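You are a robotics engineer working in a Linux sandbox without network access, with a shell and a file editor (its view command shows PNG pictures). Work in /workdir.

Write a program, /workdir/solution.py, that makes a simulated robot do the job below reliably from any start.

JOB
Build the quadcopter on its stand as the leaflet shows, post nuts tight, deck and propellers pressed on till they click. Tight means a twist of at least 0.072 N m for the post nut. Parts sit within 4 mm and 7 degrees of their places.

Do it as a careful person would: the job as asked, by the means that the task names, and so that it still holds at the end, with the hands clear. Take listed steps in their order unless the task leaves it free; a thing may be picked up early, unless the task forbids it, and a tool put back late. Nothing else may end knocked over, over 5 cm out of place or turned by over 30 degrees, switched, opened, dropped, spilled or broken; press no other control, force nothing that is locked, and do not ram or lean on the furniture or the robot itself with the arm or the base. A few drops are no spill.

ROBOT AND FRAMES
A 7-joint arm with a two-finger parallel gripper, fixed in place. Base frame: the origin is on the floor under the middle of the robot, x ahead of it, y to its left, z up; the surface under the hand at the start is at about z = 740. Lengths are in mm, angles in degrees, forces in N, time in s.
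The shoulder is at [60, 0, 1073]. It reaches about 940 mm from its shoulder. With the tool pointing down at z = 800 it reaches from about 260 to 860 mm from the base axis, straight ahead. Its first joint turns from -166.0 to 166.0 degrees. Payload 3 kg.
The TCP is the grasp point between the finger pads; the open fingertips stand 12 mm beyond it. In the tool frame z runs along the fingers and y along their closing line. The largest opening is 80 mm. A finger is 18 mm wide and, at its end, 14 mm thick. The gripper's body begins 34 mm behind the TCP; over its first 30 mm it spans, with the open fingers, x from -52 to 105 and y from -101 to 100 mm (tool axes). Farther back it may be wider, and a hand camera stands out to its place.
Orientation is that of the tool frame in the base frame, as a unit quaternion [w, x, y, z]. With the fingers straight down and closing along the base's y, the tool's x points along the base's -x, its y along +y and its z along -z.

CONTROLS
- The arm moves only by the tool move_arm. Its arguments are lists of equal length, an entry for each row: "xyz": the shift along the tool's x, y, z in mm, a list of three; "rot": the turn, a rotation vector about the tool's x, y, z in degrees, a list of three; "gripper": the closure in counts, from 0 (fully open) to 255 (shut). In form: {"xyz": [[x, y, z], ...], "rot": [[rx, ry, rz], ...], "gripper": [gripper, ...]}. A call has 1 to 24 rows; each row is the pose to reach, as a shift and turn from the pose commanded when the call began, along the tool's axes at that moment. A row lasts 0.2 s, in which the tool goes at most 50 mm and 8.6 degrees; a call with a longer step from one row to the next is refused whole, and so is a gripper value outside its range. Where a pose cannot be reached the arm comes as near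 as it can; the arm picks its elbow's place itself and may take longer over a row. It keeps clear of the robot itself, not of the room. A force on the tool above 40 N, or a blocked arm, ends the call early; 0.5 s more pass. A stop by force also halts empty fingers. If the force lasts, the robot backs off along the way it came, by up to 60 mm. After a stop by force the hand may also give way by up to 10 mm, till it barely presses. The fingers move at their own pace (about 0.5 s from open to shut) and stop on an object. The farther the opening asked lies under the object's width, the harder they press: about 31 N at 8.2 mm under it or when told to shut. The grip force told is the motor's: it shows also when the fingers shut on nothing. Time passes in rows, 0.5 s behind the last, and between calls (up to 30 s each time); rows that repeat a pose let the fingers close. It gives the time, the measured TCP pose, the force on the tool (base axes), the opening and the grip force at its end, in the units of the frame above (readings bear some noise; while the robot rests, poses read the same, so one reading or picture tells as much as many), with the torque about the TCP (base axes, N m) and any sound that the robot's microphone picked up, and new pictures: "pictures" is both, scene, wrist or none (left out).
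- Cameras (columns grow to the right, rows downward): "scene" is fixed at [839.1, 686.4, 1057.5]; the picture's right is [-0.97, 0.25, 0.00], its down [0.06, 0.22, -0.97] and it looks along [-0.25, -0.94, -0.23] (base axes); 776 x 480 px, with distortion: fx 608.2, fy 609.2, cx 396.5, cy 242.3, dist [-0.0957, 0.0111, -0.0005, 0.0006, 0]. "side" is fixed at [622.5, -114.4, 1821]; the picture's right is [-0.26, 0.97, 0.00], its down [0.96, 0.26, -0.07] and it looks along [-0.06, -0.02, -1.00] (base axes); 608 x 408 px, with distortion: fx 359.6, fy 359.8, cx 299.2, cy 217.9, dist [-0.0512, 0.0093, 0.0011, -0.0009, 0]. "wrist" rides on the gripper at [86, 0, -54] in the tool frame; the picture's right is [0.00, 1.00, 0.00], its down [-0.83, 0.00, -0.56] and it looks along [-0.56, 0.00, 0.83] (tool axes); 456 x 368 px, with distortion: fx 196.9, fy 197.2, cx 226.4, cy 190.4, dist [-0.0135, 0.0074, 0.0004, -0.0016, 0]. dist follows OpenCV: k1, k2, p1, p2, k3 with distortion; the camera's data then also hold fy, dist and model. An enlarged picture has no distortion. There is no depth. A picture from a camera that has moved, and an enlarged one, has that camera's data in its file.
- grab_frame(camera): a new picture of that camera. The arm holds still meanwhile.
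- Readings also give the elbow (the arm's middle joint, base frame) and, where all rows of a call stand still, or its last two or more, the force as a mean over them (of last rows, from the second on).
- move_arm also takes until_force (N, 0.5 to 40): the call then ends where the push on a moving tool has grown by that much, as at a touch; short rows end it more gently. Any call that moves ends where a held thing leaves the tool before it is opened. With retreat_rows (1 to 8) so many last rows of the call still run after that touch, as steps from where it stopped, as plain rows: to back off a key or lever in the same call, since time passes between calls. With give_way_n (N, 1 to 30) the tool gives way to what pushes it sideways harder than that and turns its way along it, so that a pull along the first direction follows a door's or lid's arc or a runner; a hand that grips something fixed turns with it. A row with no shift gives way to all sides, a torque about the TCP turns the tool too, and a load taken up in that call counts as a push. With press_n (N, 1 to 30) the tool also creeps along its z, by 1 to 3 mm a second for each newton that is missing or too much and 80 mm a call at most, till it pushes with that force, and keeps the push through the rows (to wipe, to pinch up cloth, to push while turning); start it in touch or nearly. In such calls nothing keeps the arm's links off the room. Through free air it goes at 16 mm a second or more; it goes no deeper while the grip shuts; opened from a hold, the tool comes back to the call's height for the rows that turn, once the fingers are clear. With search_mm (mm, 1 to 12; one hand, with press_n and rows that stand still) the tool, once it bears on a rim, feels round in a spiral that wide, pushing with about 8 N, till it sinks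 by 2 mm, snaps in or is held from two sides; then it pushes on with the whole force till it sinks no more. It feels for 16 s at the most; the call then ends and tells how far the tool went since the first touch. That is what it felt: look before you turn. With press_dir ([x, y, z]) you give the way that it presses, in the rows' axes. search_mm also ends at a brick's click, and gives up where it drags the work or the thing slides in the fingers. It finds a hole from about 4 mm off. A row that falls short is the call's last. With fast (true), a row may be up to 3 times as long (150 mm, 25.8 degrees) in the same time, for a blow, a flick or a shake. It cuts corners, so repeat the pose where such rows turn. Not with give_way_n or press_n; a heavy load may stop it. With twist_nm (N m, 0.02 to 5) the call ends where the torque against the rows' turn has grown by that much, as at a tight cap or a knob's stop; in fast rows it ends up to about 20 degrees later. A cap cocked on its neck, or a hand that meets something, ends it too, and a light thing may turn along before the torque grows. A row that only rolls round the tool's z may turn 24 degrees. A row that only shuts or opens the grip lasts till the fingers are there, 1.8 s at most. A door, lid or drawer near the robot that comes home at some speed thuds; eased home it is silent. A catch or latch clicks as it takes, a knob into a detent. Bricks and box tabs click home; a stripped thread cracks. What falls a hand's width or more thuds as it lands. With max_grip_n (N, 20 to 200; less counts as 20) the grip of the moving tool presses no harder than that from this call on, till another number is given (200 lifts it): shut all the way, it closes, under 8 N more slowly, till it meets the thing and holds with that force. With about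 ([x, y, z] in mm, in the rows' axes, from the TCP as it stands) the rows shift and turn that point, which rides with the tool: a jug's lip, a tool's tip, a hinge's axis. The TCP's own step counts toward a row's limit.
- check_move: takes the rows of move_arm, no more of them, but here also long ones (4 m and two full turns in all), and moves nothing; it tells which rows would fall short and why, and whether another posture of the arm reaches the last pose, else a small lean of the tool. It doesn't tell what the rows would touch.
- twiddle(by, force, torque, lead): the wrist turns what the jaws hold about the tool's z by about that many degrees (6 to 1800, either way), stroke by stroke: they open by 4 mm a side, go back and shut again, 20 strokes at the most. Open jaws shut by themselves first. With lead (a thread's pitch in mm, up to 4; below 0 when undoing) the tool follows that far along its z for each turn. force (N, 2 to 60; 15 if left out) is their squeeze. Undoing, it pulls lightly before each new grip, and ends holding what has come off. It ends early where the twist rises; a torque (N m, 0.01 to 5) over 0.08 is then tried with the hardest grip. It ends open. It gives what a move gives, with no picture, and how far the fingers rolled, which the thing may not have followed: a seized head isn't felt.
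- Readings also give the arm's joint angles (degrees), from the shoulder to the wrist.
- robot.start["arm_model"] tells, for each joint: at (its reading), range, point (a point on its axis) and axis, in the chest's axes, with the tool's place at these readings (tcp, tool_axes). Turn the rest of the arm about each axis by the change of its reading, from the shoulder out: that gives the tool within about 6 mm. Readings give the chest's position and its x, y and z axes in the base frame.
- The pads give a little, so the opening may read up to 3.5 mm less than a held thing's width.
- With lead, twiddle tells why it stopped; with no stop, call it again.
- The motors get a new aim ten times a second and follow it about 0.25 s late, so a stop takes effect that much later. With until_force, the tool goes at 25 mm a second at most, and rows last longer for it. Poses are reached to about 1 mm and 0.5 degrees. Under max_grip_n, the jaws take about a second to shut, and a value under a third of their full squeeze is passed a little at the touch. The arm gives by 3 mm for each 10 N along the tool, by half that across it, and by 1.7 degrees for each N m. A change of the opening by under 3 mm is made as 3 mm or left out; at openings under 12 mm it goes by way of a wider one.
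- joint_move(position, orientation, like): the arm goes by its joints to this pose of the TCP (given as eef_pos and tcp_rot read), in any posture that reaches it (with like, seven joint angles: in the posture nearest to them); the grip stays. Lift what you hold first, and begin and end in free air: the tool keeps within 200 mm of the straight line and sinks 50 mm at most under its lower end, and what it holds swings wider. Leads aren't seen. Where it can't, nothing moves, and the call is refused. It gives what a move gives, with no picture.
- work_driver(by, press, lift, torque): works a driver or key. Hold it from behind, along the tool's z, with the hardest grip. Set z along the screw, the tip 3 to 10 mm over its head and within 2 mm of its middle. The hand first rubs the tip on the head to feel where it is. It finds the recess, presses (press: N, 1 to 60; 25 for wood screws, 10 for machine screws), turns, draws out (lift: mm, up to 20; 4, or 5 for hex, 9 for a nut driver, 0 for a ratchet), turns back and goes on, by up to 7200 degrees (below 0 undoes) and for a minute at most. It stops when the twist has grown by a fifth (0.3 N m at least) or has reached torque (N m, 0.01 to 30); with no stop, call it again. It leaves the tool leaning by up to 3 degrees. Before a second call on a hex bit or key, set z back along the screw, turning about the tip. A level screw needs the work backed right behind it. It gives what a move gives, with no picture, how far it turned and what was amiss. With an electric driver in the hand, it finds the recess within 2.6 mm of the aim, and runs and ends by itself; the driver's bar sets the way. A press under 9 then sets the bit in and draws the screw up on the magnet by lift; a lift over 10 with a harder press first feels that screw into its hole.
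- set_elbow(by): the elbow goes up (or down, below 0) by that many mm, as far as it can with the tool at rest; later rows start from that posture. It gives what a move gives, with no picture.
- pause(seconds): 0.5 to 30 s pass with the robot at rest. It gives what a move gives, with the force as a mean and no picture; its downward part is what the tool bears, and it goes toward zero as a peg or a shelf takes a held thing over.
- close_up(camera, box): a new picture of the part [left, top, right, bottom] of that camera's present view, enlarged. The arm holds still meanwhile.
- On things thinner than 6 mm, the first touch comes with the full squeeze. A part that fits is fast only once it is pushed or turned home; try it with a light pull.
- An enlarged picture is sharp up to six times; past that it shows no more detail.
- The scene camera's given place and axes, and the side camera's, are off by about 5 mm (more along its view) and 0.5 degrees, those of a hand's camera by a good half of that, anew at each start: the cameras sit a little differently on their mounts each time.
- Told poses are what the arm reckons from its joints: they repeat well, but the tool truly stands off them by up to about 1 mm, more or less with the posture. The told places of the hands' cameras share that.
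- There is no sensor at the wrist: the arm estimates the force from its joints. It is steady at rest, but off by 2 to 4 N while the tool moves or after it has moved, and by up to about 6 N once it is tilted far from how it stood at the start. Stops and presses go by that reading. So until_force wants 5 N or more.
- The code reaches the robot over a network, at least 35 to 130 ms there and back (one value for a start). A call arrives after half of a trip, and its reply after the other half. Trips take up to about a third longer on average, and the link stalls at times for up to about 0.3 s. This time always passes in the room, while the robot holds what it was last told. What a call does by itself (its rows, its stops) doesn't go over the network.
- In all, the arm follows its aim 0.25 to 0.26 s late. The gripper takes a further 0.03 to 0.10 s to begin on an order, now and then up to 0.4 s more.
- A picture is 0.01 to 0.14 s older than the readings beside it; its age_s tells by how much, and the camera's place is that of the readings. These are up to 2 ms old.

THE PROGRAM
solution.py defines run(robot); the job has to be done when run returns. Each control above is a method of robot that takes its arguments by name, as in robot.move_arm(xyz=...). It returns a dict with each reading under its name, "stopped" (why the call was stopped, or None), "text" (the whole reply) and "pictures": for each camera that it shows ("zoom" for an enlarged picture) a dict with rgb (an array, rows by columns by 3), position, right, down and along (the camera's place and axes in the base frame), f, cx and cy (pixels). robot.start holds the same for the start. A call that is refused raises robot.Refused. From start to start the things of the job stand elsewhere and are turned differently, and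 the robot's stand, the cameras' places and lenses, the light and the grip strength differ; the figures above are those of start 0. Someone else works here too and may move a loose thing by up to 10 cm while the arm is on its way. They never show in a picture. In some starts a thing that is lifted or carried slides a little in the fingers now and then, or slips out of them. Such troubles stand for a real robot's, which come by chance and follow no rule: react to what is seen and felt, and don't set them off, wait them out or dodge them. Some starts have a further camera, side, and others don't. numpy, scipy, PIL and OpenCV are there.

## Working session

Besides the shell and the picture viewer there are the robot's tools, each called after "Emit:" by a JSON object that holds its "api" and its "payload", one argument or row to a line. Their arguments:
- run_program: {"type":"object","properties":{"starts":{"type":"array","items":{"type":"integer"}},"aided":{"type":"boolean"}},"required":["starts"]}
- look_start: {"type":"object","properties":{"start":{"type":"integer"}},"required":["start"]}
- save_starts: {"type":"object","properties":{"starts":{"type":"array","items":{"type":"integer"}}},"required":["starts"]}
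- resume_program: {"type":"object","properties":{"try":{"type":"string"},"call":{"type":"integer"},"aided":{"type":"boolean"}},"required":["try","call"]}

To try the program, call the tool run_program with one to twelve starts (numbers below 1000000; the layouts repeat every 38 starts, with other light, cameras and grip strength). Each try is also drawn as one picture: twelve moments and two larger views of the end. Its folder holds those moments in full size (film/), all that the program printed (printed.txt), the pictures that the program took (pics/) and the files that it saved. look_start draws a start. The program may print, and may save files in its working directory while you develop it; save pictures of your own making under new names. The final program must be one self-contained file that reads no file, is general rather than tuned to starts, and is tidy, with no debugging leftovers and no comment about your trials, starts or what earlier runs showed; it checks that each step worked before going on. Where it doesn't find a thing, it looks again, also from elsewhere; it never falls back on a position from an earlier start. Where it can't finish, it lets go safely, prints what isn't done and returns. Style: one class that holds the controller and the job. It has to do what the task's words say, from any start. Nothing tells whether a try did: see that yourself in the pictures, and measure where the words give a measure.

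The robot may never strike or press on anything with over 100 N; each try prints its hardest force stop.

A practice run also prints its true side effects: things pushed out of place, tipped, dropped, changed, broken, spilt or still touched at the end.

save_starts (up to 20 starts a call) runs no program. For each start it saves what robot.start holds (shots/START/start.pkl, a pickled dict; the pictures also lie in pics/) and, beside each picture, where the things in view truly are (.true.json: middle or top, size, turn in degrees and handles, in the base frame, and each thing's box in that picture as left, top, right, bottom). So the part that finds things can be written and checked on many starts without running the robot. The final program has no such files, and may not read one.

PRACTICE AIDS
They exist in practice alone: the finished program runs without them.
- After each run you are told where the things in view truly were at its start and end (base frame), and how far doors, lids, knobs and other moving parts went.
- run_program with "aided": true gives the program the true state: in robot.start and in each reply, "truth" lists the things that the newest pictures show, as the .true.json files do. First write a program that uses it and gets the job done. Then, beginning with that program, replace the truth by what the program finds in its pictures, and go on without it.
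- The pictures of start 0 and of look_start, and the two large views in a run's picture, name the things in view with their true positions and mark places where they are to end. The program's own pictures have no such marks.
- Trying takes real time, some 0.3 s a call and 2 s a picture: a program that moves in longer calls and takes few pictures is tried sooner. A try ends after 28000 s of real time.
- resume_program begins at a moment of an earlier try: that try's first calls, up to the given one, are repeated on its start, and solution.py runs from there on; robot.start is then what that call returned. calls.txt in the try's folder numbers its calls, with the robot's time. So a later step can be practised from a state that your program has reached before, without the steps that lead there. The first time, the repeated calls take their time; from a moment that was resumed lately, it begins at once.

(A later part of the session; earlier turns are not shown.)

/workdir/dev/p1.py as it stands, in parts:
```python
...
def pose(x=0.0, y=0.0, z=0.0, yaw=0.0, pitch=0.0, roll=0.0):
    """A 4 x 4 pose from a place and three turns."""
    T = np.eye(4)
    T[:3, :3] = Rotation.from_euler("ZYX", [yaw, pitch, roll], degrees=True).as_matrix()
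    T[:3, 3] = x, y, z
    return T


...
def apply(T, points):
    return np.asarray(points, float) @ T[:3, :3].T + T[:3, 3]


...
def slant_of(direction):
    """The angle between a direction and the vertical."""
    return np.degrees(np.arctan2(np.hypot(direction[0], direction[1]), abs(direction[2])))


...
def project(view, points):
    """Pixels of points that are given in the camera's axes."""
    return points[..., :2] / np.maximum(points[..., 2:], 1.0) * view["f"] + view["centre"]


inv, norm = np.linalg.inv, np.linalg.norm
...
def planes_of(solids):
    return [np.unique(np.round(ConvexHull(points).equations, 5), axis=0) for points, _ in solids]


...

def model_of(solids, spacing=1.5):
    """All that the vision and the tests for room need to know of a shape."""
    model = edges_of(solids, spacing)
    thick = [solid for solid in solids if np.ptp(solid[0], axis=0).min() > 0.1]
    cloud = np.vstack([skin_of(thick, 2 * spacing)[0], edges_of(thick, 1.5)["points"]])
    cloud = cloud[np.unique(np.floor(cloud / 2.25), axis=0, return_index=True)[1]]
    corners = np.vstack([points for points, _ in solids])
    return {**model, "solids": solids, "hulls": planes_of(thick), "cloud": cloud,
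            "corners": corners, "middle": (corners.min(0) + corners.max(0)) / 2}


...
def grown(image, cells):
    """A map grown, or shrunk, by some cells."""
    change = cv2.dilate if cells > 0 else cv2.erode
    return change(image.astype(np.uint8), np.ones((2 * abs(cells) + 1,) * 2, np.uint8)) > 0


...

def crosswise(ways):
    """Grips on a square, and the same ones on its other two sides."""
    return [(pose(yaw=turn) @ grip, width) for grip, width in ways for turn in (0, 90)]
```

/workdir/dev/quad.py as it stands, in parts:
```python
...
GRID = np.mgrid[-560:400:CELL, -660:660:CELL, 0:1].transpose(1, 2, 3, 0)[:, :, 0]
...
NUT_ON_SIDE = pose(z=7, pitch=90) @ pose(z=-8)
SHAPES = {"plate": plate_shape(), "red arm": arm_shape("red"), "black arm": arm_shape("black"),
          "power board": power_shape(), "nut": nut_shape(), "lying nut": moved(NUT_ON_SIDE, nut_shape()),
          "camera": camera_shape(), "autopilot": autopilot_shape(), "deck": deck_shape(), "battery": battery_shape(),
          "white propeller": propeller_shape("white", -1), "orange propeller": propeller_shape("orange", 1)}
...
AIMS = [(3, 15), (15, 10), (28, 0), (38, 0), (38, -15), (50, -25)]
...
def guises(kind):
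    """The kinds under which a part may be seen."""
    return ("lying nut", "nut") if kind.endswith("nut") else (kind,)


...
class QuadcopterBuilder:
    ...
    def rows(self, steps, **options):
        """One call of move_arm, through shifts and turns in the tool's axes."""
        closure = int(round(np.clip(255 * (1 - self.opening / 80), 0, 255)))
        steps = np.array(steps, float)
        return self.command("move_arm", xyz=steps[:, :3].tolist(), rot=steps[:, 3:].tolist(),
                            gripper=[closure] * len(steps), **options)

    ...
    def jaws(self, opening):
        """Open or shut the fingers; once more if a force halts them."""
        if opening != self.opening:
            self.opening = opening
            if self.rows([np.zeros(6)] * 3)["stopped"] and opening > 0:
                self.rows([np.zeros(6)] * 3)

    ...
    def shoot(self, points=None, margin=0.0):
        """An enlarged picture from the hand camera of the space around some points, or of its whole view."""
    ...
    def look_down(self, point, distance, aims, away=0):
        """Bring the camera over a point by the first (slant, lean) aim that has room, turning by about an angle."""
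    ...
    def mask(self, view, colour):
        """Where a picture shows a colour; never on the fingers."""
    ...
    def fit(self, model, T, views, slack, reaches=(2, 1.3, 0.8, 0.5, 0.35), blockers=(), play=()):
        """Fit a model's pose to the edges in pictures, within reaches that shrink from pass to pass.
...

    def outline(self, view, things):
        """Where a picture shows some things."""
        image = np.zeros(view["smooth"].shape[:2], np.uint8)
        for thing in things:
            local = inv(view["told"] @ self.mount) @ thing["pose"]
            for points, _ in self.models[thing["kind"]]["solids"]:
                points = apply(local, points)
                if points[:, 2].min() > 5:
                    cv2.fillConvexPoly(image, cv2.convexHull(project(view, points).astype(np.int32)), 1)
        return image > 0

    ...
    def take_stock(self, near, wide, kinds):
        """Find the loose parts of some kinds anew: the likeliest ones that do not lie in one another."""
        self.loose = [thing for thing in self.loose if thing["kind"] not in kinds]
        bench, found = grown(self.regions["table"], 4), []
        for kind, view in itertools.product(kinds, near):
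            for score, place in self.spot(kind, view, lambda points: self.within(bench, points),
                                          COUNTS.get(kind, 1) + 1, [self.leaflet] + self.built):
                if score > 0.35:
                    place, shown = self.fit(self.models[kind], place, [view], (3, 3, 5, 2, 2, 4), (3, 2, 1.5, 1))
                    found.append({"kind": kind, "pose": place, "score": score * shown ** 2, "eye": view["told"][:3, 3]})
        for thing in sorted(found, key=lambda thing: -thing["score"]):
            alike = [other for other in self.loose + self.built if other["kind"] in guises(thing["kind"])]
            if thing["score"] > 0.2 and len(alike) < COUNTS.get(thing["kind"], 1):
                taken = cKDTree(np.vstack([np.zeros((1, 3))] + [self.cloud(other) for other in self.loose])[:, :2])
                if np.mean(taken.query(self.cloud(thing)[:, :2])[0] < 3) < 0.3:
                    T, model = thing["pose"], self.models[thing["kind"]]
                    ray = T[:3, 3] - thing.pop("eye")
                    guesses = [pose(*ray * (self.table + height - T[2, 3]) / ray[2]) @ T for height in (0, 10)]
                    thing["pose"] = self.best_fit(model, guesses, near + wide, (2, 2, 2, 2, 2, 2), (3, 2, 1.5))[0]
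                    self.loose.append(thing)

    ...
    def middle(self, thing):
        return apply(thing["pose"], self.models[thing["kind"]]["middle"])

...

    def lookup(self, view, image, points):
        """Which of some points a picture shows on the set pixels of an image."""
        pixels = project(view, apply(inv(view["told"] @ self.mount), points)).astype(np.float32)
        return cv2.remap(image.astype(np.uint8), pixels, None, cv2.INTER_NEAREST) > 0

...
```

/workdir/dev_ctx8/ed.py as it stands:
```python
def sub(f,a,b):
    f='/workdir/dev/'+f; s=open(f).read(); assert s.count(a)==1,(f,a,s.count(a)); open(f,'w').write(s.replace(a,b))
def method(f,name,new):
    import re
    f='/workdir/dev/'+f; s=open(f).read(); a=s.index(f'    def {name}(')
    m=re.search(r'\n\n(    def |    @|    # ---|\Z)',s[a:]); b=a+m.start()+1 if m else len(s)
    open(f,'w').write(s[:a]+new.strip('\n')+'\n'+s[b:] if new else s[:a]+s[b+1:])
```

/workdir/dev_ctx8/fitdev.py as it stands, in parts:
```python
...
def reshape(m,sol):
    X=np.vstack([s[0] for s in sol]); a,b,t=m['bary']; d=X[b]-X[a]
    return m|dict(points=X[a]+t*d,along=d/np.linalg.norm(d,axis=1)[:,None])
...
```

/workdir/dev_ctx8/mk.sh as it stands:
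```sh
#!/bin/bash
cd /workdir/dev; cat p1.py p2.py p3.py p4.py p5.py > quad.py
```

View /workdir/runs/026_start84/film.png

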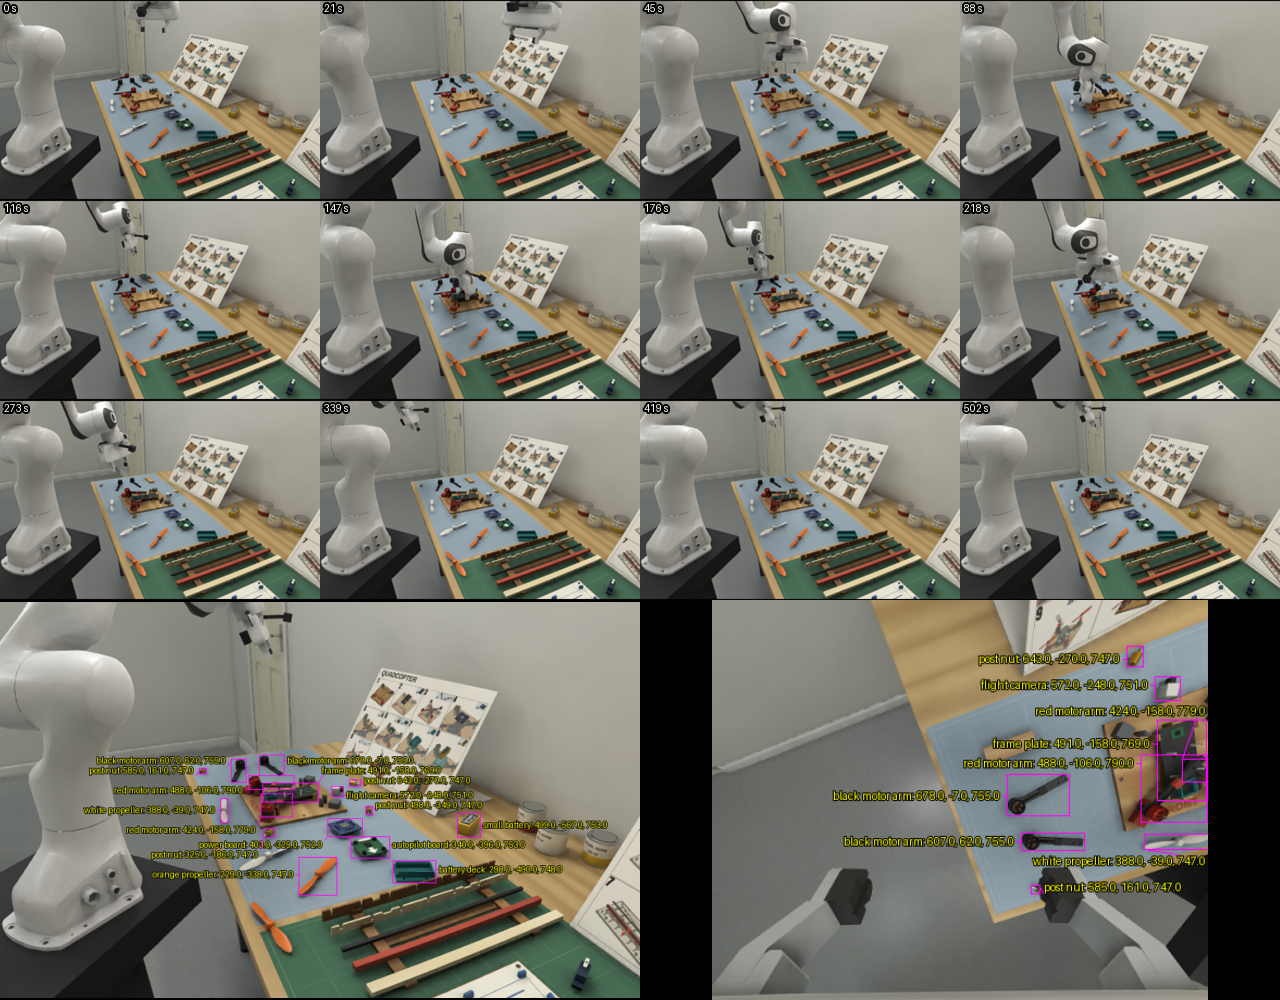

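View /workdir/runs/026_start62/film.png

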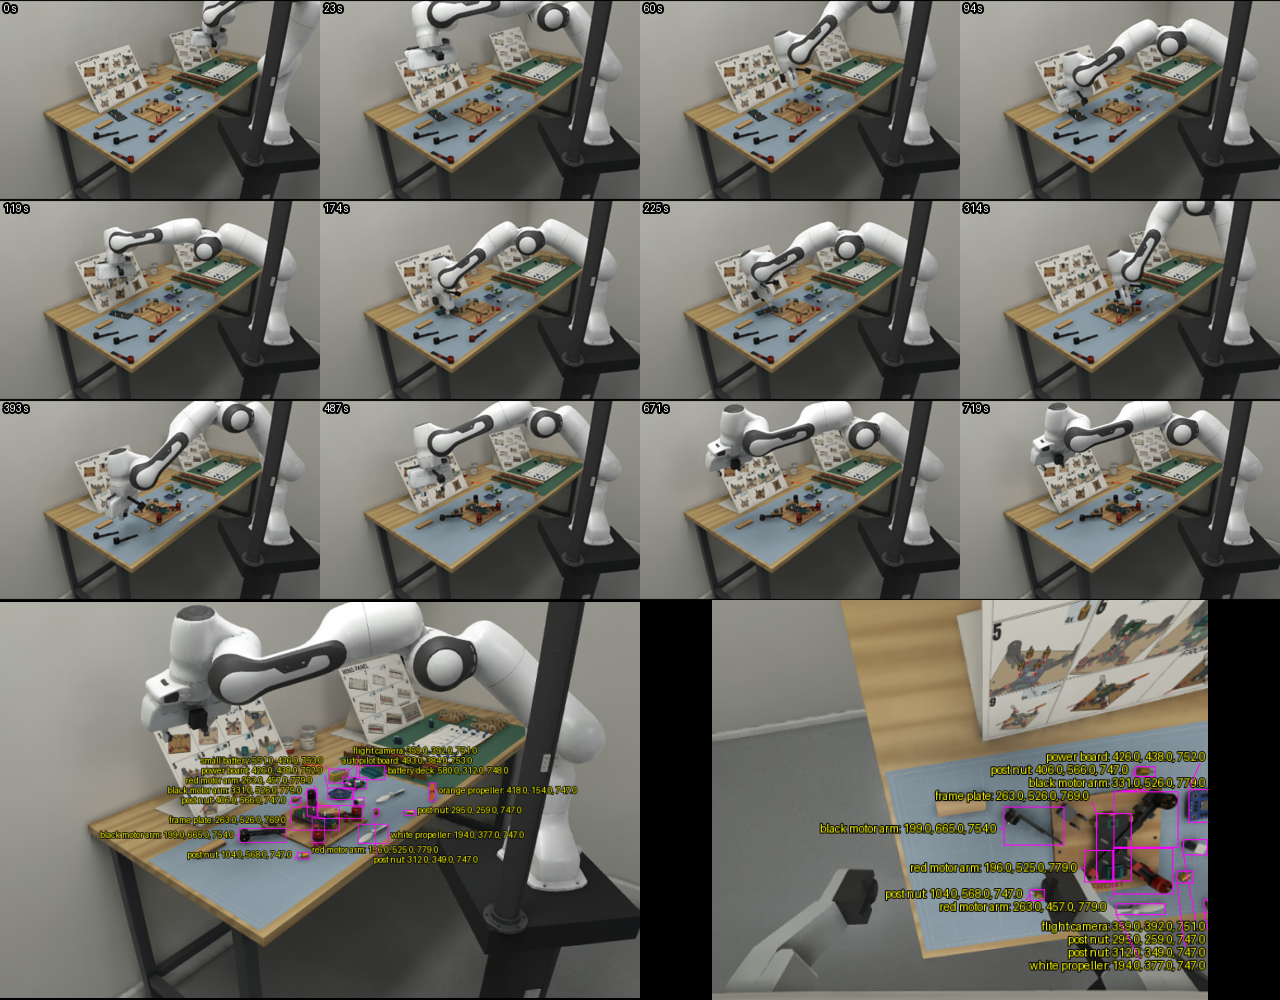

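```bash
cd /workdir; cat > /tmp/t20.py <<'E'
import glob,re
n=0
for f in sorted(glob.glob('/workdir/runs/0[12]*/log.txt')):
    run=f.split('/')[3]
    if run<'017': continue
    L=open(f).read().split('\n'); n+=1
    for i,l in enumerate(L):
        if 'SETBACK' in l and 'slipped' in l:
            kind=re.search(r'the (.*) slipped',l)[1]
            stop=next((x for x in L[max(0,i-3):i][::-1] if 'STOP' in x),'')
            at=re.search(r'at \[(.*?)\]',stop); at=[round(float(v)) for v in at[1].split()] if at else None
            g=next(x for x in L[:i][::-1] if '] grasp' in x); tg=int(re.search(r' t(\d+)',g)[1]); hl=[x for x in L[L.index(g):i] if ' held ' in x and 'STOP' not in x]
            th=int(re.search(r' t(\d+)',hl[0])[1]) if hl else None
            nx=next((x for x in L[i:] if '] locate' in x),'')
            m=re.search(r'locate (.*?) \[(.*?)\] yaw (\S+) tilt (\S+) moved (\S+) fits \d+ shown (\S+)',nx)
            print(run[:3],run[9:],kind,at,'dt',int(re.search(r' t(\d+)',l)[1])-th if th else None,'looks',len(hl),'->',(m[1][:5],[round(float(v)) for v in m[2].split()],'tilt',m[4],'mv',m[5],'sh',m[6]) if m else None)
print(n,'runs')
E
dev/py /tmp/t20.py | tr -d "'," | cut -c1-150
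```

```text
017 1 nut [131 -180 66] dt 4 looks 1 -> (lying [129 -170 0] tilt 0.0 mv 23.1 sh 0.77)
017 1 orange propeller [117 -87 172] dt 7 looks 1 -> (white [-141 190 0] tilt 0.0 mv 0.7 sh 0.95)
017 1 white propeller [-141 188 61] dt 3 looks 1 -> (white [-140 191 0] tilt 0.0 mv 1.7 sh 0.95)
017 12 plate [-62 -215 55] dt 3 looks 1 -> (plate [-64 -217 7] tilt 5.3 mv 6.0 sh 0.85)
017 13 lying nut None dt 7 looks 1 -> (lying [29 -193 -1] tilt 0.0 mv 4.9 sh 0.84)
018 24 plate [-74 -66 76] dt 7 looks 1 -> (plate [-126 -75 4] tilt 9.0 mv 54.3 sh 0.89)
018 24 plate [-32 -180 56] dt 4 looks 1 -> (plate [-30 -179 0] tilt 0.0 mv 2.4 sh 0.88)
018 52 red arm [147 -174 58] dt 3 looks 1 -> (red a [39 -255 1] tilt 0.2 mv 1.5 sh 0.87)
020 43 red arm [114 -68 69] dt 5 looks 1 -> (red a [45 -155 1] tilt 0.0 mv 2.5 sh 0.87)
020 44 autopilot [-55 203 74] dt 5 looks 1 -> (autop [-57 214 6] tilt 10.8 mv 13.0 sh 0.88)
020 45 red arm [-68 -341 110] dt 4 looks 1 -> (red a [-121 -344 0] tilt 0.1 mv 0.0 sh 0.07)
024 27 battery [-133 248 69] dt 3 looks 1 -> (batte [-132 246 0] tilt 0.4 mv 2.6 sh 1.00)
024 50 orange propeller [49 263 68] dt 5 looks 1 -> (orang [57 267 -1] tilt 0.0 mv 9.2 sh 0.94)
024 53 battery [-209 331 110] dt 5 looks 1 -> (batte [-209 331 0] tilt 0.1 mv 0.5 sh 0.93)
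024 56 plate [-8 -102 68] dt 6 looks 1 -> (plate [-6 -110 7] tilt 5.5 mv 11.0 sh 0.81)
024 56 red arm [23 -63 91] dt 6 looks 1 -> (red a [27 -93 0] tilt 0.1 mv 31.6 sh 0.42)
024 56 red arm [13 -275 60] dt 3 looks 1 -> (red a [27 -88 11] tilt 11.3 mv 1.1 sh 0.88)
024 56 battery [-182 275 69] dt 3 looks 1 -> (batte [-181 272 -1] tilt 0.1 mv 3.4 sh 1.00)
024 57 plate [-162 -150 69] dt 5 looks 1 -> (plate [-162 -151 0] tilt 0.1 mv 2.2 sh 0.83)
026 62 plate [-127 -128 65] dt 5 looks 1 -> (plate [-132 -144 0] tilt 0.7 mv 17.1 sh 0.80)
026 62 plate [-102 -100 80] dt 7 looks 1 -> (plate [-134 -100 4] tilt 5.7 mv 33.2 sh 0.87)
026 62 black arm [-63 -135 87] dt 6 looks 1 -> (black [-49 -121 0] tilt 0.2 mv 19.7 sh 0.31)
026 64 plate [-212 -272 57] dt 3 looks 1 -> (plate [-212 -279 0] tilt 0.0 mv 4.6 sh 0.83)
026 79 plate [-42 -92 76] dt 7 looks 1 -> (plate [-42 -114 6] tilt 6.1 mv 23.2 sh 0.92)
026 79 black arm [140 -242 51] dt 11 looks 2 -> (black [88 -245 0] tilt 0.1 mv 1.0 sh 0.86)
026 79 nut [44 -197 57] dt 15 looks 2 -> (lying [31 -211 -1] tilt 0.1 mv 30.2 sh 0.82)
026 79 lying nut [44 -191 59] dt 6 looks 1 -> (lying [58 -195 0] tilt 0.1 mv 11.6 sh 0.89)
026 83 lying nut [-121 15 52] dt 3 looks 1 -> (lying [-113 11 -1] tilt 0.1 mv 1.7 sh 0.94)
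026 84 red arm [41 -42 97] dt 7 looks 1 -> (red a [28 -34 0] tilt 0.2 mv 14.9 sh 0.32)
026 86 nut [-61 -161 62] dt 8 looks 1 -> (lying [-39 -161 -1] tilt 0.2 mv 30.3 sh 0.83)
026 93 battery [-222 242 141] dt 5 looks 1 -> (batte [-227 252 0] tilt 0.1 mv 11.9 sh 0.91)
60 runs
```

```bash
cd /workdir; sed -n '/INSTALL plate/,/INSTALL red/p' runs/026_start79/log.txt | grep -v SAVE | head -22 | cut -c1-170; echo; sed -n '/INSTALL plate/,/INSTALL red/p' runs/026_start83/log.txt | grep -v SAVE | head -14 | cut -c1-170; echo;  sed -n '/INSTALL plate/,/INSTALL red/p' runs/026_start68/log.txt | grep -v SAVE | head -12 | cut -c1-170; grep -h "40 N" runs/026_start{79,83,85}/log.txt | cut -c1-200; grep -h -B3 "40 N" runs/026_start85/log.txt | cut -c1-150; grep -c DRAG runs/026*/log.txt | tr '\n' ' '; grep -c REFUSED runs/026*/log.txt | tr '\n' ' '
```

```text
[59 t76] == INSTALL plate
[65 t95] locate lying nut [  1.71 113.2   -0.08] yaw -16.3 tilt 0.1 moved 1.4 fits 19 shown 0.85 o001
[65 t95] grasp lying nut grip [ 5.63  1.76 18.89] yaw -78 lean 30 w 28.1 o 39.56849189312288
[74 t108]   descend left 0.28 err [ 0.08 -0.91 -0.27  0.17 -0.41  0.53] F [-1.  -1.9 -0.9]
[76 t111] SETBACK the fingers did not get the lying nut
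[86 t122] locate lying nut [  7.19 114.78  -0.58] yaw -26.1 tilt 0.1 moved 5.1 fits 20 shown 0.96 o002
[86 t122] grasp lying nut grip [ 5.43  1.12 15.42] yaw -66 lean 15 w 28.1 o 40.488711831418186
[96 t137]   descend left -0.34 err [ 0.34 -0.83  0.45  0.   -0.21  0.42] F [ 0.  -0.3 -0.1]
[98 t140] SETBACK the fingers did not get the lying nut
[108 t151] locate lying nut [ 11.41 115.57  -0.58] yaw -37.2 tilt 0.1 moved 4.1 fits 11 shown 0.96 o003
[108 t151] grasp lying nut grip [ 5.18  0.97 15.42] yaw -54 lean 15 w 28.1 o 40.0028135801374
[117 t166]   descend left 0.36 err [-0.3  -0.09 -0.45  0.07 -0.05 -0.3 ] F [ 0.  -1.9  1.2]
[119 t169] SETBACK the fingers did not get the lying nut
[121 t172] SURVEY ['plate', 'red arm', 'black arm', 'power board', 'nut', 'lying nut', 'camera', 'autopilot', 'deck', 'battery', 'white propeller', 'orange propeller']
[146 t200]   surveyed 18
[152 t221] locate plate [-144.95 -260.36    7.44] yaw 116.9 tilt 9.3 moved 0.7 fits 2 shown 0.90 o004
[152 t221] grasp plate grip [ -0.   -21.34  20.94] yaw -90 lean 42 w 44.1 o 54.10000000000019
[162 t239]   descend left 0.93 err [ 0.46  0.09 -0.82 -0.02  0.14 -0.16] F [-0.7  0.4  4.1]
[165 t242]   held plate w 42.5 d [ 0.46  0.16 -0.62] dp [ 1.03 -0.43  0.21] fits 1 shown 0.91 o005 
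[173 t253]   held plate w 42.5 d [-0.03 -0.1  -0.05] dp [ 0.02 -0.01 -0.04] fits 1 shown 0.92 o006 
[175 t259]   descend left 0.22 err [-0.05 -0.4  -0.34 -0.15 -0.    0.03] F [-1.9  1.8  1.5]
[177 t262] set down plate [ -48. -212.    0.] yaw 97.6 tilt 0.1

[53 t70] == INSTALL plate
[59 t88] locate lying nut [-112.37   18.57   -0.68] yaw -73.9 tilt 0.1 moved 1.8 fits 20 shown 0.89 o001
[59 t88] grasp lying nut grip [ 5.25 -3.47 18.49] yaw -102 lean 21 w 28.1 o 38.42432910791092
[69 t106]   descend left -0.65 err [-0.03 -0.19  0.7   0.04  0.14 -0.01] F [ 0.9  0.4 -1.6]
[71 t109] SETBACK the fingers did not get the lying nut
[82 t123] locate lying nut [-115.12   10.51   -0.41] yaw -58.8 tilt 0.1 moved 7.5 fits 19 shown 0.82 o002
[82 t123] grasp lying nut grip [-6.45 -1.05 18.89] yaw 36 lean 30 w 14 o 30.96996650738788
[91 t140]   descend left -0.41 err [-0.02 -0.29  0.47  0.32  0.23 -0.01] F [ 2.3  1.2 -0.6]
[94 t143]   held lying nut w 12.8 d [ 3.15 -0.32 -9.66] dp [-0.07  1.3  -0.51] fits 70 shown 0.80 o003 
[95 t145]    STOP: stopped in row 3: the held thing left the tool; the commanded pose is now the measured one F [ 0.6  0.5 -1. ] w 0.0 at [-120.62   15.08   52.26] yaw 18
[96 t146] SETBACK the lying nut slipped out of the fingers
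[106 t158] locate lying nut [-112.86   11.05   -0.68] yaw -77.8 tilt 0.1 moved 1.7 fits 20 shown 0.94 o004
[112 t168] locate plate [ 101.8  -142.25   -0.2 ] yaw -158.9 tilt 0.1 moved 1.2 fits 3 shown 0.90 o005
[112 t168] grasp plate grip [25.24 -0.   14.12] yaw 180 lean 15 w 55.8 o 65.80000000000018

[53 t64] == INSTALL plate
[59 t85] locate plate [-146.28 -311.91    8.29] yaw -17.4 tilt 17.2 moved 1.1 fits 11 shown 0.93 o001
[59 t85] grasp plate grip [21.44  6.22 19.89] yaw 0 lean 45 w 44.1 o 63.22415925421615
[69 t102]   descend left 0.14 err [-0.07 -0.15 -0.25  0.05 -0.17 -0.1 ] F [1.7 0.7 0.5]
[72 t105]   held plate w 51.5 d [-0.37  0.15 -0.24] dp [ 0.72 -0.46  0.42] fits 1 shown 0.88 o002 
[81 t126]   held plate w 51.5 d [-0.   -0.04 -0.02] dp [-0.08  0.08 -0.06] fits 1 shown 0.86 o003 
[82 t131]   descend left 0.12 err [ 0.31  0.22  0.07 -0.27 -0.14  0.07] F [0.4 0.4 0. ]
[84 t134] set down plate [-160. -148.    0.] yaw 82.5 tilt 0.1
[90 t141] locate plate [-160.36 -148.75   -0.16] yaw 83.5 tilt 0.1 moved 0.8 fits 4 shown 0.87 o004
[90 t141] grasp plate grip [ 0.  -0.  12.2] yaw 180 lean 0 w 55.8 o 65.80000000000018
[100 t157]   descend left 0.68 err [ 0.33 -0.86 -0.68  0.01 -0.51 -0.16] F [-1.   2.6  1.3]
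[103 t160]   held plate w 55.0 d [ 0.09  0.05 -0.01] dp [ 0.49 -0.22  0.31] fits 1 shown 0.85 o005 
[195 t286]    STOP: stopped in row 1: the force on the tool passed its limit at 40 N (the readings are from after the st F [ 0.2 -2.3 -0.7] w 58.0 at [ -48.1  -211.6    12.49] yaw -180.0 tilt 0.1
[1472 t2579] END 18 1, the hardest at 40 N
[699 t1391]    STOP: stopped in row 1: the force on the tool passed its limit at 40 N (the readings are from after the st F [ 0.4 -3.  -1.4] w 13.0 at [140.05  81.36  13.24] yaw 180.0 tilt 0.1
[1230 t2240] END 18 1, the hardest at 40 N
[807 t1658]    STOP: stopped in row 1: the force on the tool passed its limit at 40 N (the readings are from after the st F [ 0.8 -1.4 -0.2] w 34.4 at [-54.86 361.86  16.78] yaw 135.0 tilt 0.0
[1145 t2070] END 18 1, the hardest at 40 N
[796 t1643] locate deck [-54.52 361.74  -0.51] yaw 141.8 tilt 0.0 moved 2.1 fits 12 shown 0.89 o118
[796 t1643] grasp deck grip [-0.   0.  17.2] yaw -0 lean 0 w 33.6 o 43.6
[806 t1657]   descend left -0.06 err [-0.18  0.48  0.06  0.14 -0.45  0.11] F [ 0.7 -0.6  0.2]
[807 t1658]    STOP: stopped in row 1: the force on the tool passed its limit at 40 N (the readings are from after the st F [ 0.8 -1.4 -0.2] w 34.4 at
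--
[1137 t2060]   press_on done True
[1142 t2066] inspect orange propeller True [ 0.35 -1.54  0.25  1.76 -0.09 -0.5 ] shown 0.89 o175 
[1142 t2066] SAVE 18 cpu 68
[1145 t2070] END 18 1, the hardest at 40 N
runs/026_start59/log.txt:0 runs/026_start62/log.txt:0 runs/026_start64/log.txt:0 runs/026_start68/log.txt:0 runs/026_start79/log.txt:0 runs/026_start83/log.txt:0 runs/026_start84/log.txt:0 runs/026_start85/log.txt:0 runs/026_start86/log.txt:0 runs/026_start92/log.txt:0 runs/026_start93/log.txt:0 runs/026_start95/log.txt:0 runs/026_start59/log.txt:0 runs/026_start62/log.txt:0 runs/026_start64/log.txt:0 runs/026_start68/log.txt:6 runs/026_start79/log.txt:0 runs/026_start83/log.txt:0 runs/026_start84/log.txt:0 runs/026_start85/log.txt:0 runs/026_start86/log.txt:0 runs/026_start92/log.txt:0 runs/026_start93/log.txt:0 runs/026_start95/log.txt:0 
```

```bash
cd /workdir; grep -B2 -A3 "no place" runs/026_start68/log.txt | grep -v SAVE | cut -c1-330 | head -24; grep -A3 "40 N (" runs/026_start{79,83,85}/log.txt | cut -c19-140
```

```text
[614 t1271] == INSTALL nut
[614 t1271] locate lying nut [-420.01  462.37    3.46] yaw 152.5 tilt 1.4 moved 0.0 fits 0 shown 0.90 o086
[614 t1271] SETBACK no place to look from
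[616 t1274] locate lying nut [-420.01  462.37    3.46] yaw 152.5 tilt 1.4 moved 0.0 fits 0 shown 0.90 o087
[616 t1274] SETBACK no place to look from
[617 t1276] locate lying nut [-420.01  462.37    3.46] yaw 152.5 tilt 1.4 moved 0.0 fits 0 shown 0.90 o088
[617 t1276] SETBACK no place to look from
[618 t1277] SURVEY ['plate', 'red arm', 'black arm', 'power board', 'nut', 'lying nut', 'camera', 'autopilot', 'deck', 'battery', 'white propeller', 'orange propeller']
[643 t1304]   surveyed 9
og.txt:[195 t286]    STOP: stopped in row 1: the force on the tool passed its limit at 40 N (the readings are from after t
og.txt-[197 t287]   held plate w 58.3 d [-0.01 -0.05  0.28] dp [ 0.46 -0.05  0.3 ] fits 1 shown 0.88 o008 
og.txt-[200 t292]    STOP: the held thing left the tool; the commanded pose is now the measured one F [-1.8 -1.6 -0.5] w 0
og.txt-[201 t294] SETBACK the plate slipped out of the fingers

og.txt:[699 t1391]    STOP: stopped in row 1: the force on the tool passed its limit at 40 N (the readings are from after 
og.txt-[701 t1393]   held lying nut w 13.0 d [-0.    3.41  0.05] dp [ 0.96  0.05 -0.19] fits 43 shown 0.97 o096 
og.txt-[708 t1401]   held lying nut w 13.0 d [0.   0.   0.05] dp [-0.05  0.02  0.  ] fits 1 shown 0.88 o097 
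og.txt-[709 t1406]   descend left 0.1 err [-0.63  0.45 -0.06 -0.16 -0.28  0.06] F [ 1.7 -2.7  0.3]

og.txt:[807 t1658]    STOP: stopped in row 1: the force on the tool passed its limit at 40 N (the readings are from after 
og.txt-[809 t1659]   held deck w 32.8 d [-0.02 -0.38  0.32] dp [-0.5  -0.11 -0.1 ] fits 1 shown 0.81 o119 
og.txt-[814 t1666]   held deck w 32.4 d [-0.05 -0.02 -0.  ] dp [ 0.03  0.02 -0.06] fits 43 shown 0.73 o120 
og.txt-[815 t1666]   base plate [-0.71  0.55  0.04 -0.   -0.    0.13] shown 0.81 o121
```

```bash
cd /workdir; cat > /tmp/t21.py <<'E'
import glob,re
for f in sorted(glob.glob('/workdir/runs/026*/log.txt')):
    L=open(f).read().split('\n')
    for i,l in enumerate(L):
        m=re.search(r'grasp (.*) grip .* yaw (\S+) lean (\S+) w (\S+) o (\S+)',l)
        if m and abs((float(m[2])+3)%30-3)>4:
            nx=[x for x in L[i+1:i+4] if ' held ' in x or 'SETBACK' in x]
            print(f.split('/')[3][9:],m[1],m[2],m[3],m[4],m[5][:4],'|',re.sub(r'\s+',' ',nx[0].split('] ',1)[1])[:100] if nx else '')
E
dev/py /tmp/t21.py
```

```text
59 white propeller 12 49 14 24 |  held white propeller w 12.8 d [ 0.11 0.14 -0.1 ] dp [ 0.6 -0.21 0.37] fits 1 shown 0.97 o138 
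64 white propeller -168 49 14 24 |  held white propeller w 12.7 d [-0.2 0.09 0.18] dp [ 0.46 -0.09 0.29] fits 1 shown 0.94 o143 
79 lying nut -78 30 28.1 39.5 | SETBACK the fingers did not get the lying nut
79 lying nut -66 15 28.1 40.4 | SETBACK the fingers did not get the lying nut
79 lying nut -54 15 28.1 40.0 | SETBACK the fingers did not get the lying nut
79 lying nut 156 30 14 30.4 |  held lying nut w 13.0 d [-0. 0. 0.] dp [0. 0. 0.] fits 70 shown 0.31 o116 
83 lying nut -102 21 28.1 38.4 | SETBACK the fingers did not get the lying nut
83 lying nut 36 30 14 30.9 |  held lying nut w 12.8 d [ 3.15 -0.32 -9.66] dp [-0.07 1.3 -0.51] fits 70 shown 0.80 o003 
84 lying nut 102 21 28.1 38.4 |  held lying nut w 27.9 d [-0.03 0.01 -0.06] dp [-0.13 -0.31 -0.05] fits 70 shown 0.53 o002 
85 white propeller 36 30 14 24.0 |  held white propeller w 12.6 d [ 1.49 -0.29 -2.25] dp [ 0.28 -0.6 0.29] fits 1 shown 0.87 o002 
86 lying nut 78 21 28.1 40.0 |  held lying nut w 28.1 d [ 0. 0. -0.] dp [0. 0. 0.] fits 70 shown 0.06 o002 
86 lying nut 66 0 28.1 40.7 |  held lying nut w 27.8 d [-0.08 -0.03 0.1 ] dp [ 0.75 -1.02 0.1 ] fits 43 shown 0.70 o005 
92 camera -114 42 28 42.2 |  held camera w 30.4 d [ 0.3 -0.13 0.16] dp [0.08 0.83 0.06] fits 1 shown 0.93 o096 
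93 white propeller -144 28 14 24.0 |  held white propeller w 15.4 d [-0. 0. 0.] dp [0. 0. 0.] fits 70 shown 0.32 o002 
95 lying nut -78 15 28.1 39.6 |  held lying nut w 27.9 d [0.01 0.04 0.09] dp [-0.58 0.45 -0.24] fits 1 shown 0.81 o092 
```

```bash
cd /workdir; rm -rf dev_ctx9a; cp -r dev dev_ctx9a; cp dev/quad.py solution.py; cat > /tmp/e5.py <<'E'
from ed import *
# small fixes
sub('p2.py','''            if self.rows([np.zeros(6)] * 3)["stopped"] and opening > 0:''','''            if self.rows([np.zeros(6)] * 3)["stopped"]:''')
sub('p3.py','''        bench, found = grown(self.regions["table"], 4), []
''','''        reach = norm(apply(self.stand, GRID)[..., :2] - self.shoulder[:2], axis=2) < 960
        bench, found = grown(self.regions["table"], 4) & reach, []
''')
# shapes
sub('p1.py','''def model_of(solids, spacing=1.5):''','''def specks_of(solids, count=160):
    """Points spread evenly over the coloured outside of a shape, with their normals and colours."""
    random, hulls, specks = np.random.default_rng(0), planes_of(solids), []
    for points, colour in solids:
        hull = ConvexHull(points)
        faces = points[hull.simplices]
        areas = norm(np.cross(faces[:, 1] - faces[:, 0], faces[:, 2] - faces[:, 0]), axis=1)
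        picks = random.choice(len(areas), int(hull.area / 2), p=areas / areas.sum())
        normals = hull.equations[picks, :3]
        places = np.sum(random.dirichlet((1, 1, 1), len(picks))[..., None] * faces[picks], axis=1) + 0.02 * normals
        outside = np.all([(places @ planes[:, :3].T + planes[:, 3]).max(1) > 0 for planes in hulls], axis=0)
        specks += [(*speck, colour) for speck in zip(places[outside], normals[outside]) if colour]
    return [np.array(column) for column in zip(*(specks[k] for k in random.permutation(len(specks))[:count]))]


def model_of(solids, spacing=1.5):''')
sub('p1.py','''def crosswise(ways):''','''def rolled(ways):
    """Upright grips turned all the way round their closing line, and drawn back by steps."""
    upright = [(grip, width) for grip, width in ways if slant_of(grip[:3, 2]) < 1]
    for back, turn, (grip, width) in itertools.product((0, 2, 4, 6, 8), range(0, 360, 15), upright):
        yield grip @ pose(z=5, pitch=turn) @ pose(z=-5 - back), width


def crosswise(ways):''')
sub('p3.py','''    def outline(self, view, things):
        """Where a picture shows some things."""''','''    def outline(self, view, things, colours=None):
        """Where a picture shows some things, or their pieces of some colours."""''')
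sub('p3.py','''            for points, _ in self.models[thing["kind"]]["solids"]:
                points = apply(local, points)
                if points[:, 2].min() > 5:''','''            for points, colour in self.models[thing["kind"]]["solids"]:
                points = apply(local, points)
                if points[:, 2].min() > 5 and (colours is None or colour in colours):''')
sub('p4.py','''    def lookup(self, view, image, points):''','''    def evidence(self, view, colours, known):
        """For each colour, how much each pixel speaks for a new thing of it; less so where a known thing has it."""
        old = [self.outline(view, known, (colour, None, "grey" if colour == "black" else None)) for colour in colours]
        return [self.mask(view, colour) * np.where(grown(where, 2), 0.7, 1.5) - 0.5
                for colour, where in zip(colours, old)]

    def tally(self, specks, poses, views, images):
        """How well a part in each of many poses explains the evidence in some pictures."""
        (places, normals, shades), total = specks, 0.0
        for view, image in zip(views, images):
            local = (inv(view["told"] @ self.mount) @ poses).astype(np.float32)
            points = places @ local[:, :3, :3].transpose(0, 2, 1) + local[:, None, :3, 3]
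            facing = -np.einsum("nij,ni->nj", local[:, :3, :3], points[:, 0] / norm(points[:, :1], axis=2)) @ normals.T
            u, v = np.clip(np.round(project(view, points)), 0, np.array(image.shape[:0:-1]) - 1).astype(int).T
            total = total + np.mean(image[shades, v.T, u.T] * np.maximum(facing, 0), axis=1)
        return total / len(views)

    def search(self, kind, views, centre, radius, known):
        """Poses of a part that lies any way up and on anything, which explain colours that known things do not.

        Random poses climb by random steps. Returns the best one of each way to lie, as (score, pose), best first.
        """
        random = np.random.default_rng(0)
        places, normals, colours = specks_of(SHAPES[kind])
        colours, shades = np.unique(colours, return_inverse=True)
        specks = places.astype(np.float32), normals.astype(np.float32), shades
        sharp = [self.evidence(view, colours, known) for view in views]
        blurred = lambda size: [np.array([cv2.GaussianBlur(image, (0, 0), size * view["f"] / 220) for image in images])
                                for view, images in zip(views, sharp)]
        cells = np.mgrid[-radius:radius:3, -radius:radius:3, 1:90:3].reshape(3, -1).T + (*centre[:2], self.table)
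        seen = sum(cv2.remap(image.max(0) + 0.5, project(view, apply(inv(view["told"] @ self.mount), cells))
                             .astype(np.float32).reshape(-1, 30, 2), None, cv2.INTER_NEAREST).ravel()
                   for view, image in zip(views, blurred(1.5)))
        weights = np.exp(3 * seen)
        count, lies = 20000, Rotation.create_group("O")
        poses = np.tile(np.eye(4), (count, 1, 1))
        turns = Rotation.from_rotvec(random.normal(size=(count, 3)) * (0.2, 0.2, 0)) * Rotation.from_rotvec(
            random.uniform(-np.pi, np.pi, (count, 1)) * (0, 0, 1)) * lies[random.integers(24, size=count)]
        poses[:, :3, :3] = turns.as_matrix()
        poses[:, :3, 3] = (random.choice(cells, count, p=weights / weights.sum())
                           - turns.apply(random.choice(places, count)))
        spread = np.sqrt(places.var(0).sum() - places.var(0))
        for size, keep, tries in ((4, 1500, 0), (4, 600, 3), (3, 300, 6), (2, 150, 10), (1.2, 80, 12), (0.7, 80, 12)):
            images = blurred(0.7 * size)
            for _ in range(tries // 2 + 1):
                steps = np.tile(np.eye(4), (tries + 1, len(poses), 1, 1))
                sizes = size * random.normal(size=(tries, len(poses), 6)) * random.random((tries, len(poses), 6))
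                if tries:
                    turns = Rotation.from_rotvec(1.5 * sizes[..., 3:].reshape(-1, 3) / spread)
                    pivots = random.choice(places, len(turns))
                    steps[1:, :, :3, :3] = turns.as_matrix().reshape(tries, -1, 3, 3)
                    steps[1:, :, :3, 3] = sizes[..., :3] + (pivots - turns.apply(pivots)).reshape(tries, -1, 3)
                trials = (poses @ steps).reshape(-1, 4, 4)
                trials[:, 2, 3] = np.maximum(trials[:, 2, 3], self.table - (trials[:, 2, :3] @ places.T).min(1))
                scores = self.tally(specks, trials, views, images).reshape(tries + 1, -1)
                poses = trials[scores.argmax(0) * len(poses) + np.arange(len(poses))]
            scores = scores.max(0)
            ways = np.einsum("nij,kij->nk", poses[:, :3, :3], lies.as_matrix()).argmax(1)
            order = np.argsort(-scores)
            firsts = order[np.sort(np.unique(ways[order], return_index=True)[1])]
            found = [(scores[k], poses[k]) for k in firsts]
            poses = poses[np.union1d(order[:keep], firsts)]
        return found

    def rummage(self, thing):
        """Find and measure a part that has fallen near its last place: first roughly, then from close pictures."""
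        kind = guises(thing["kind"])[-1]
        known = [other for other in self.loose + self.built + [self.leaflet, {"kind": "stand", "pose": self.stand}]
                 if other is not thing]
        for radius in (135, norm(np.ptp(self.models[kind]["corners"], axis=0)) / 2 + 12):
            centre, views = self.middle(thing), []
            for aims, away in ((AIMS, 0), (AIMS[2:], 70), (AIMS[2:], 110)):
                self.look_down(centre, 220, aims, away)
                views.append(self.shoot(centre, radius))
            found = self.search(kind, views, centre, radius, known)
            fits = [(score / found[0][0], *self.fit(self.models[kind], T, views, (3, 3, 3, 8, 8, 8),
                                                    (4, 3, 2, 1.4, 1, 0.7, 0.5), self.built))
                    for score, T in found[:10]]
            _, T, shown = max(fits, key=lambda item: item[2] + 0.3 * item[0])
            thing.update(kind=kind, pose=T)
        if kind == "nut" and T[2, 2] < 0.7:
            T = T @ inv(NUT_ON_SIDE)
            T = T @ pose(z=7) @ pose(roll=-np.degrees(np.arctan2(T[2, 1], T[2, 2]))) @ pose(z=-7)
            thing.update(kind="lying nut", pose=T)
        return views if shown > 0.55 else None

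    def lookup(self, view, image, points):''')
E
dev/py /tmp/e5.py; dev/mk.sh; awk 'length>120' dev/quad.py; cat dev/replay.py | head -40; ls runs/026_start84/pics | sed -n '60,75p'; ls runs/026_start84/pics | wc -l
```

```text
"""offline replay of get_ready on a try's saved pictures"""
from off import *
np.set_printoptions(precision=2,suppress=True,linewidth=200)
class Replay(QuadcopterBuilder):
    def shoot(s,*a,**k):
        v=nth(s,s.run,s.i,s.width); v['reading']=v['tool']; s.tool=v['tool']; s.i+=1
        v['held']=[{**s.held,'pose':s.tool@s.held['pose']}] if s.held else []
        return v
    def travel(s,*a): pass
    def swing(s,*a): pass
    def glide(s,*a,**k): pass
    def look_down(s,*a,**k): pass
def ready(run):
    import os
    n=int(run.split('start')[1]); b=Replay(Fake(n)); b.run=run; b.i=0; f=f'/workdir/runs/{run}/state_ready.pkl'
    if os.path.exists(f): b.__dict__.update(pickle.load(open(f,'rb'))); return b
    b.get_ready(); print('pictures used',b.i,'loose',len(b.loose))
    pickle.dump({k:getattr(b,k) for k in ('stand','table','scenery','regions','leaflet','loose','built','held','mount','gains','opening','eye')},open(f,'wb'))
    return b
def rel(b,T):
    T=inv(b.stand)@T; return f'{T[:3,3]} yaw {yaw_of(T):.1f} tilt {slant_of(T[:3,2]):.1f}'
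103_zoom.png
108_zoom.json
108_zoom.png
118_zoom.json
118_zoom.png
125_zoom.json
125_zoom.png
126_zoom.json
126_zoom.png
130_zoom.json
130_zoom.png
131_zoom.json
131_zoom.png
134_zoom.json
134_zoom.png
141_zoom.json
320
```

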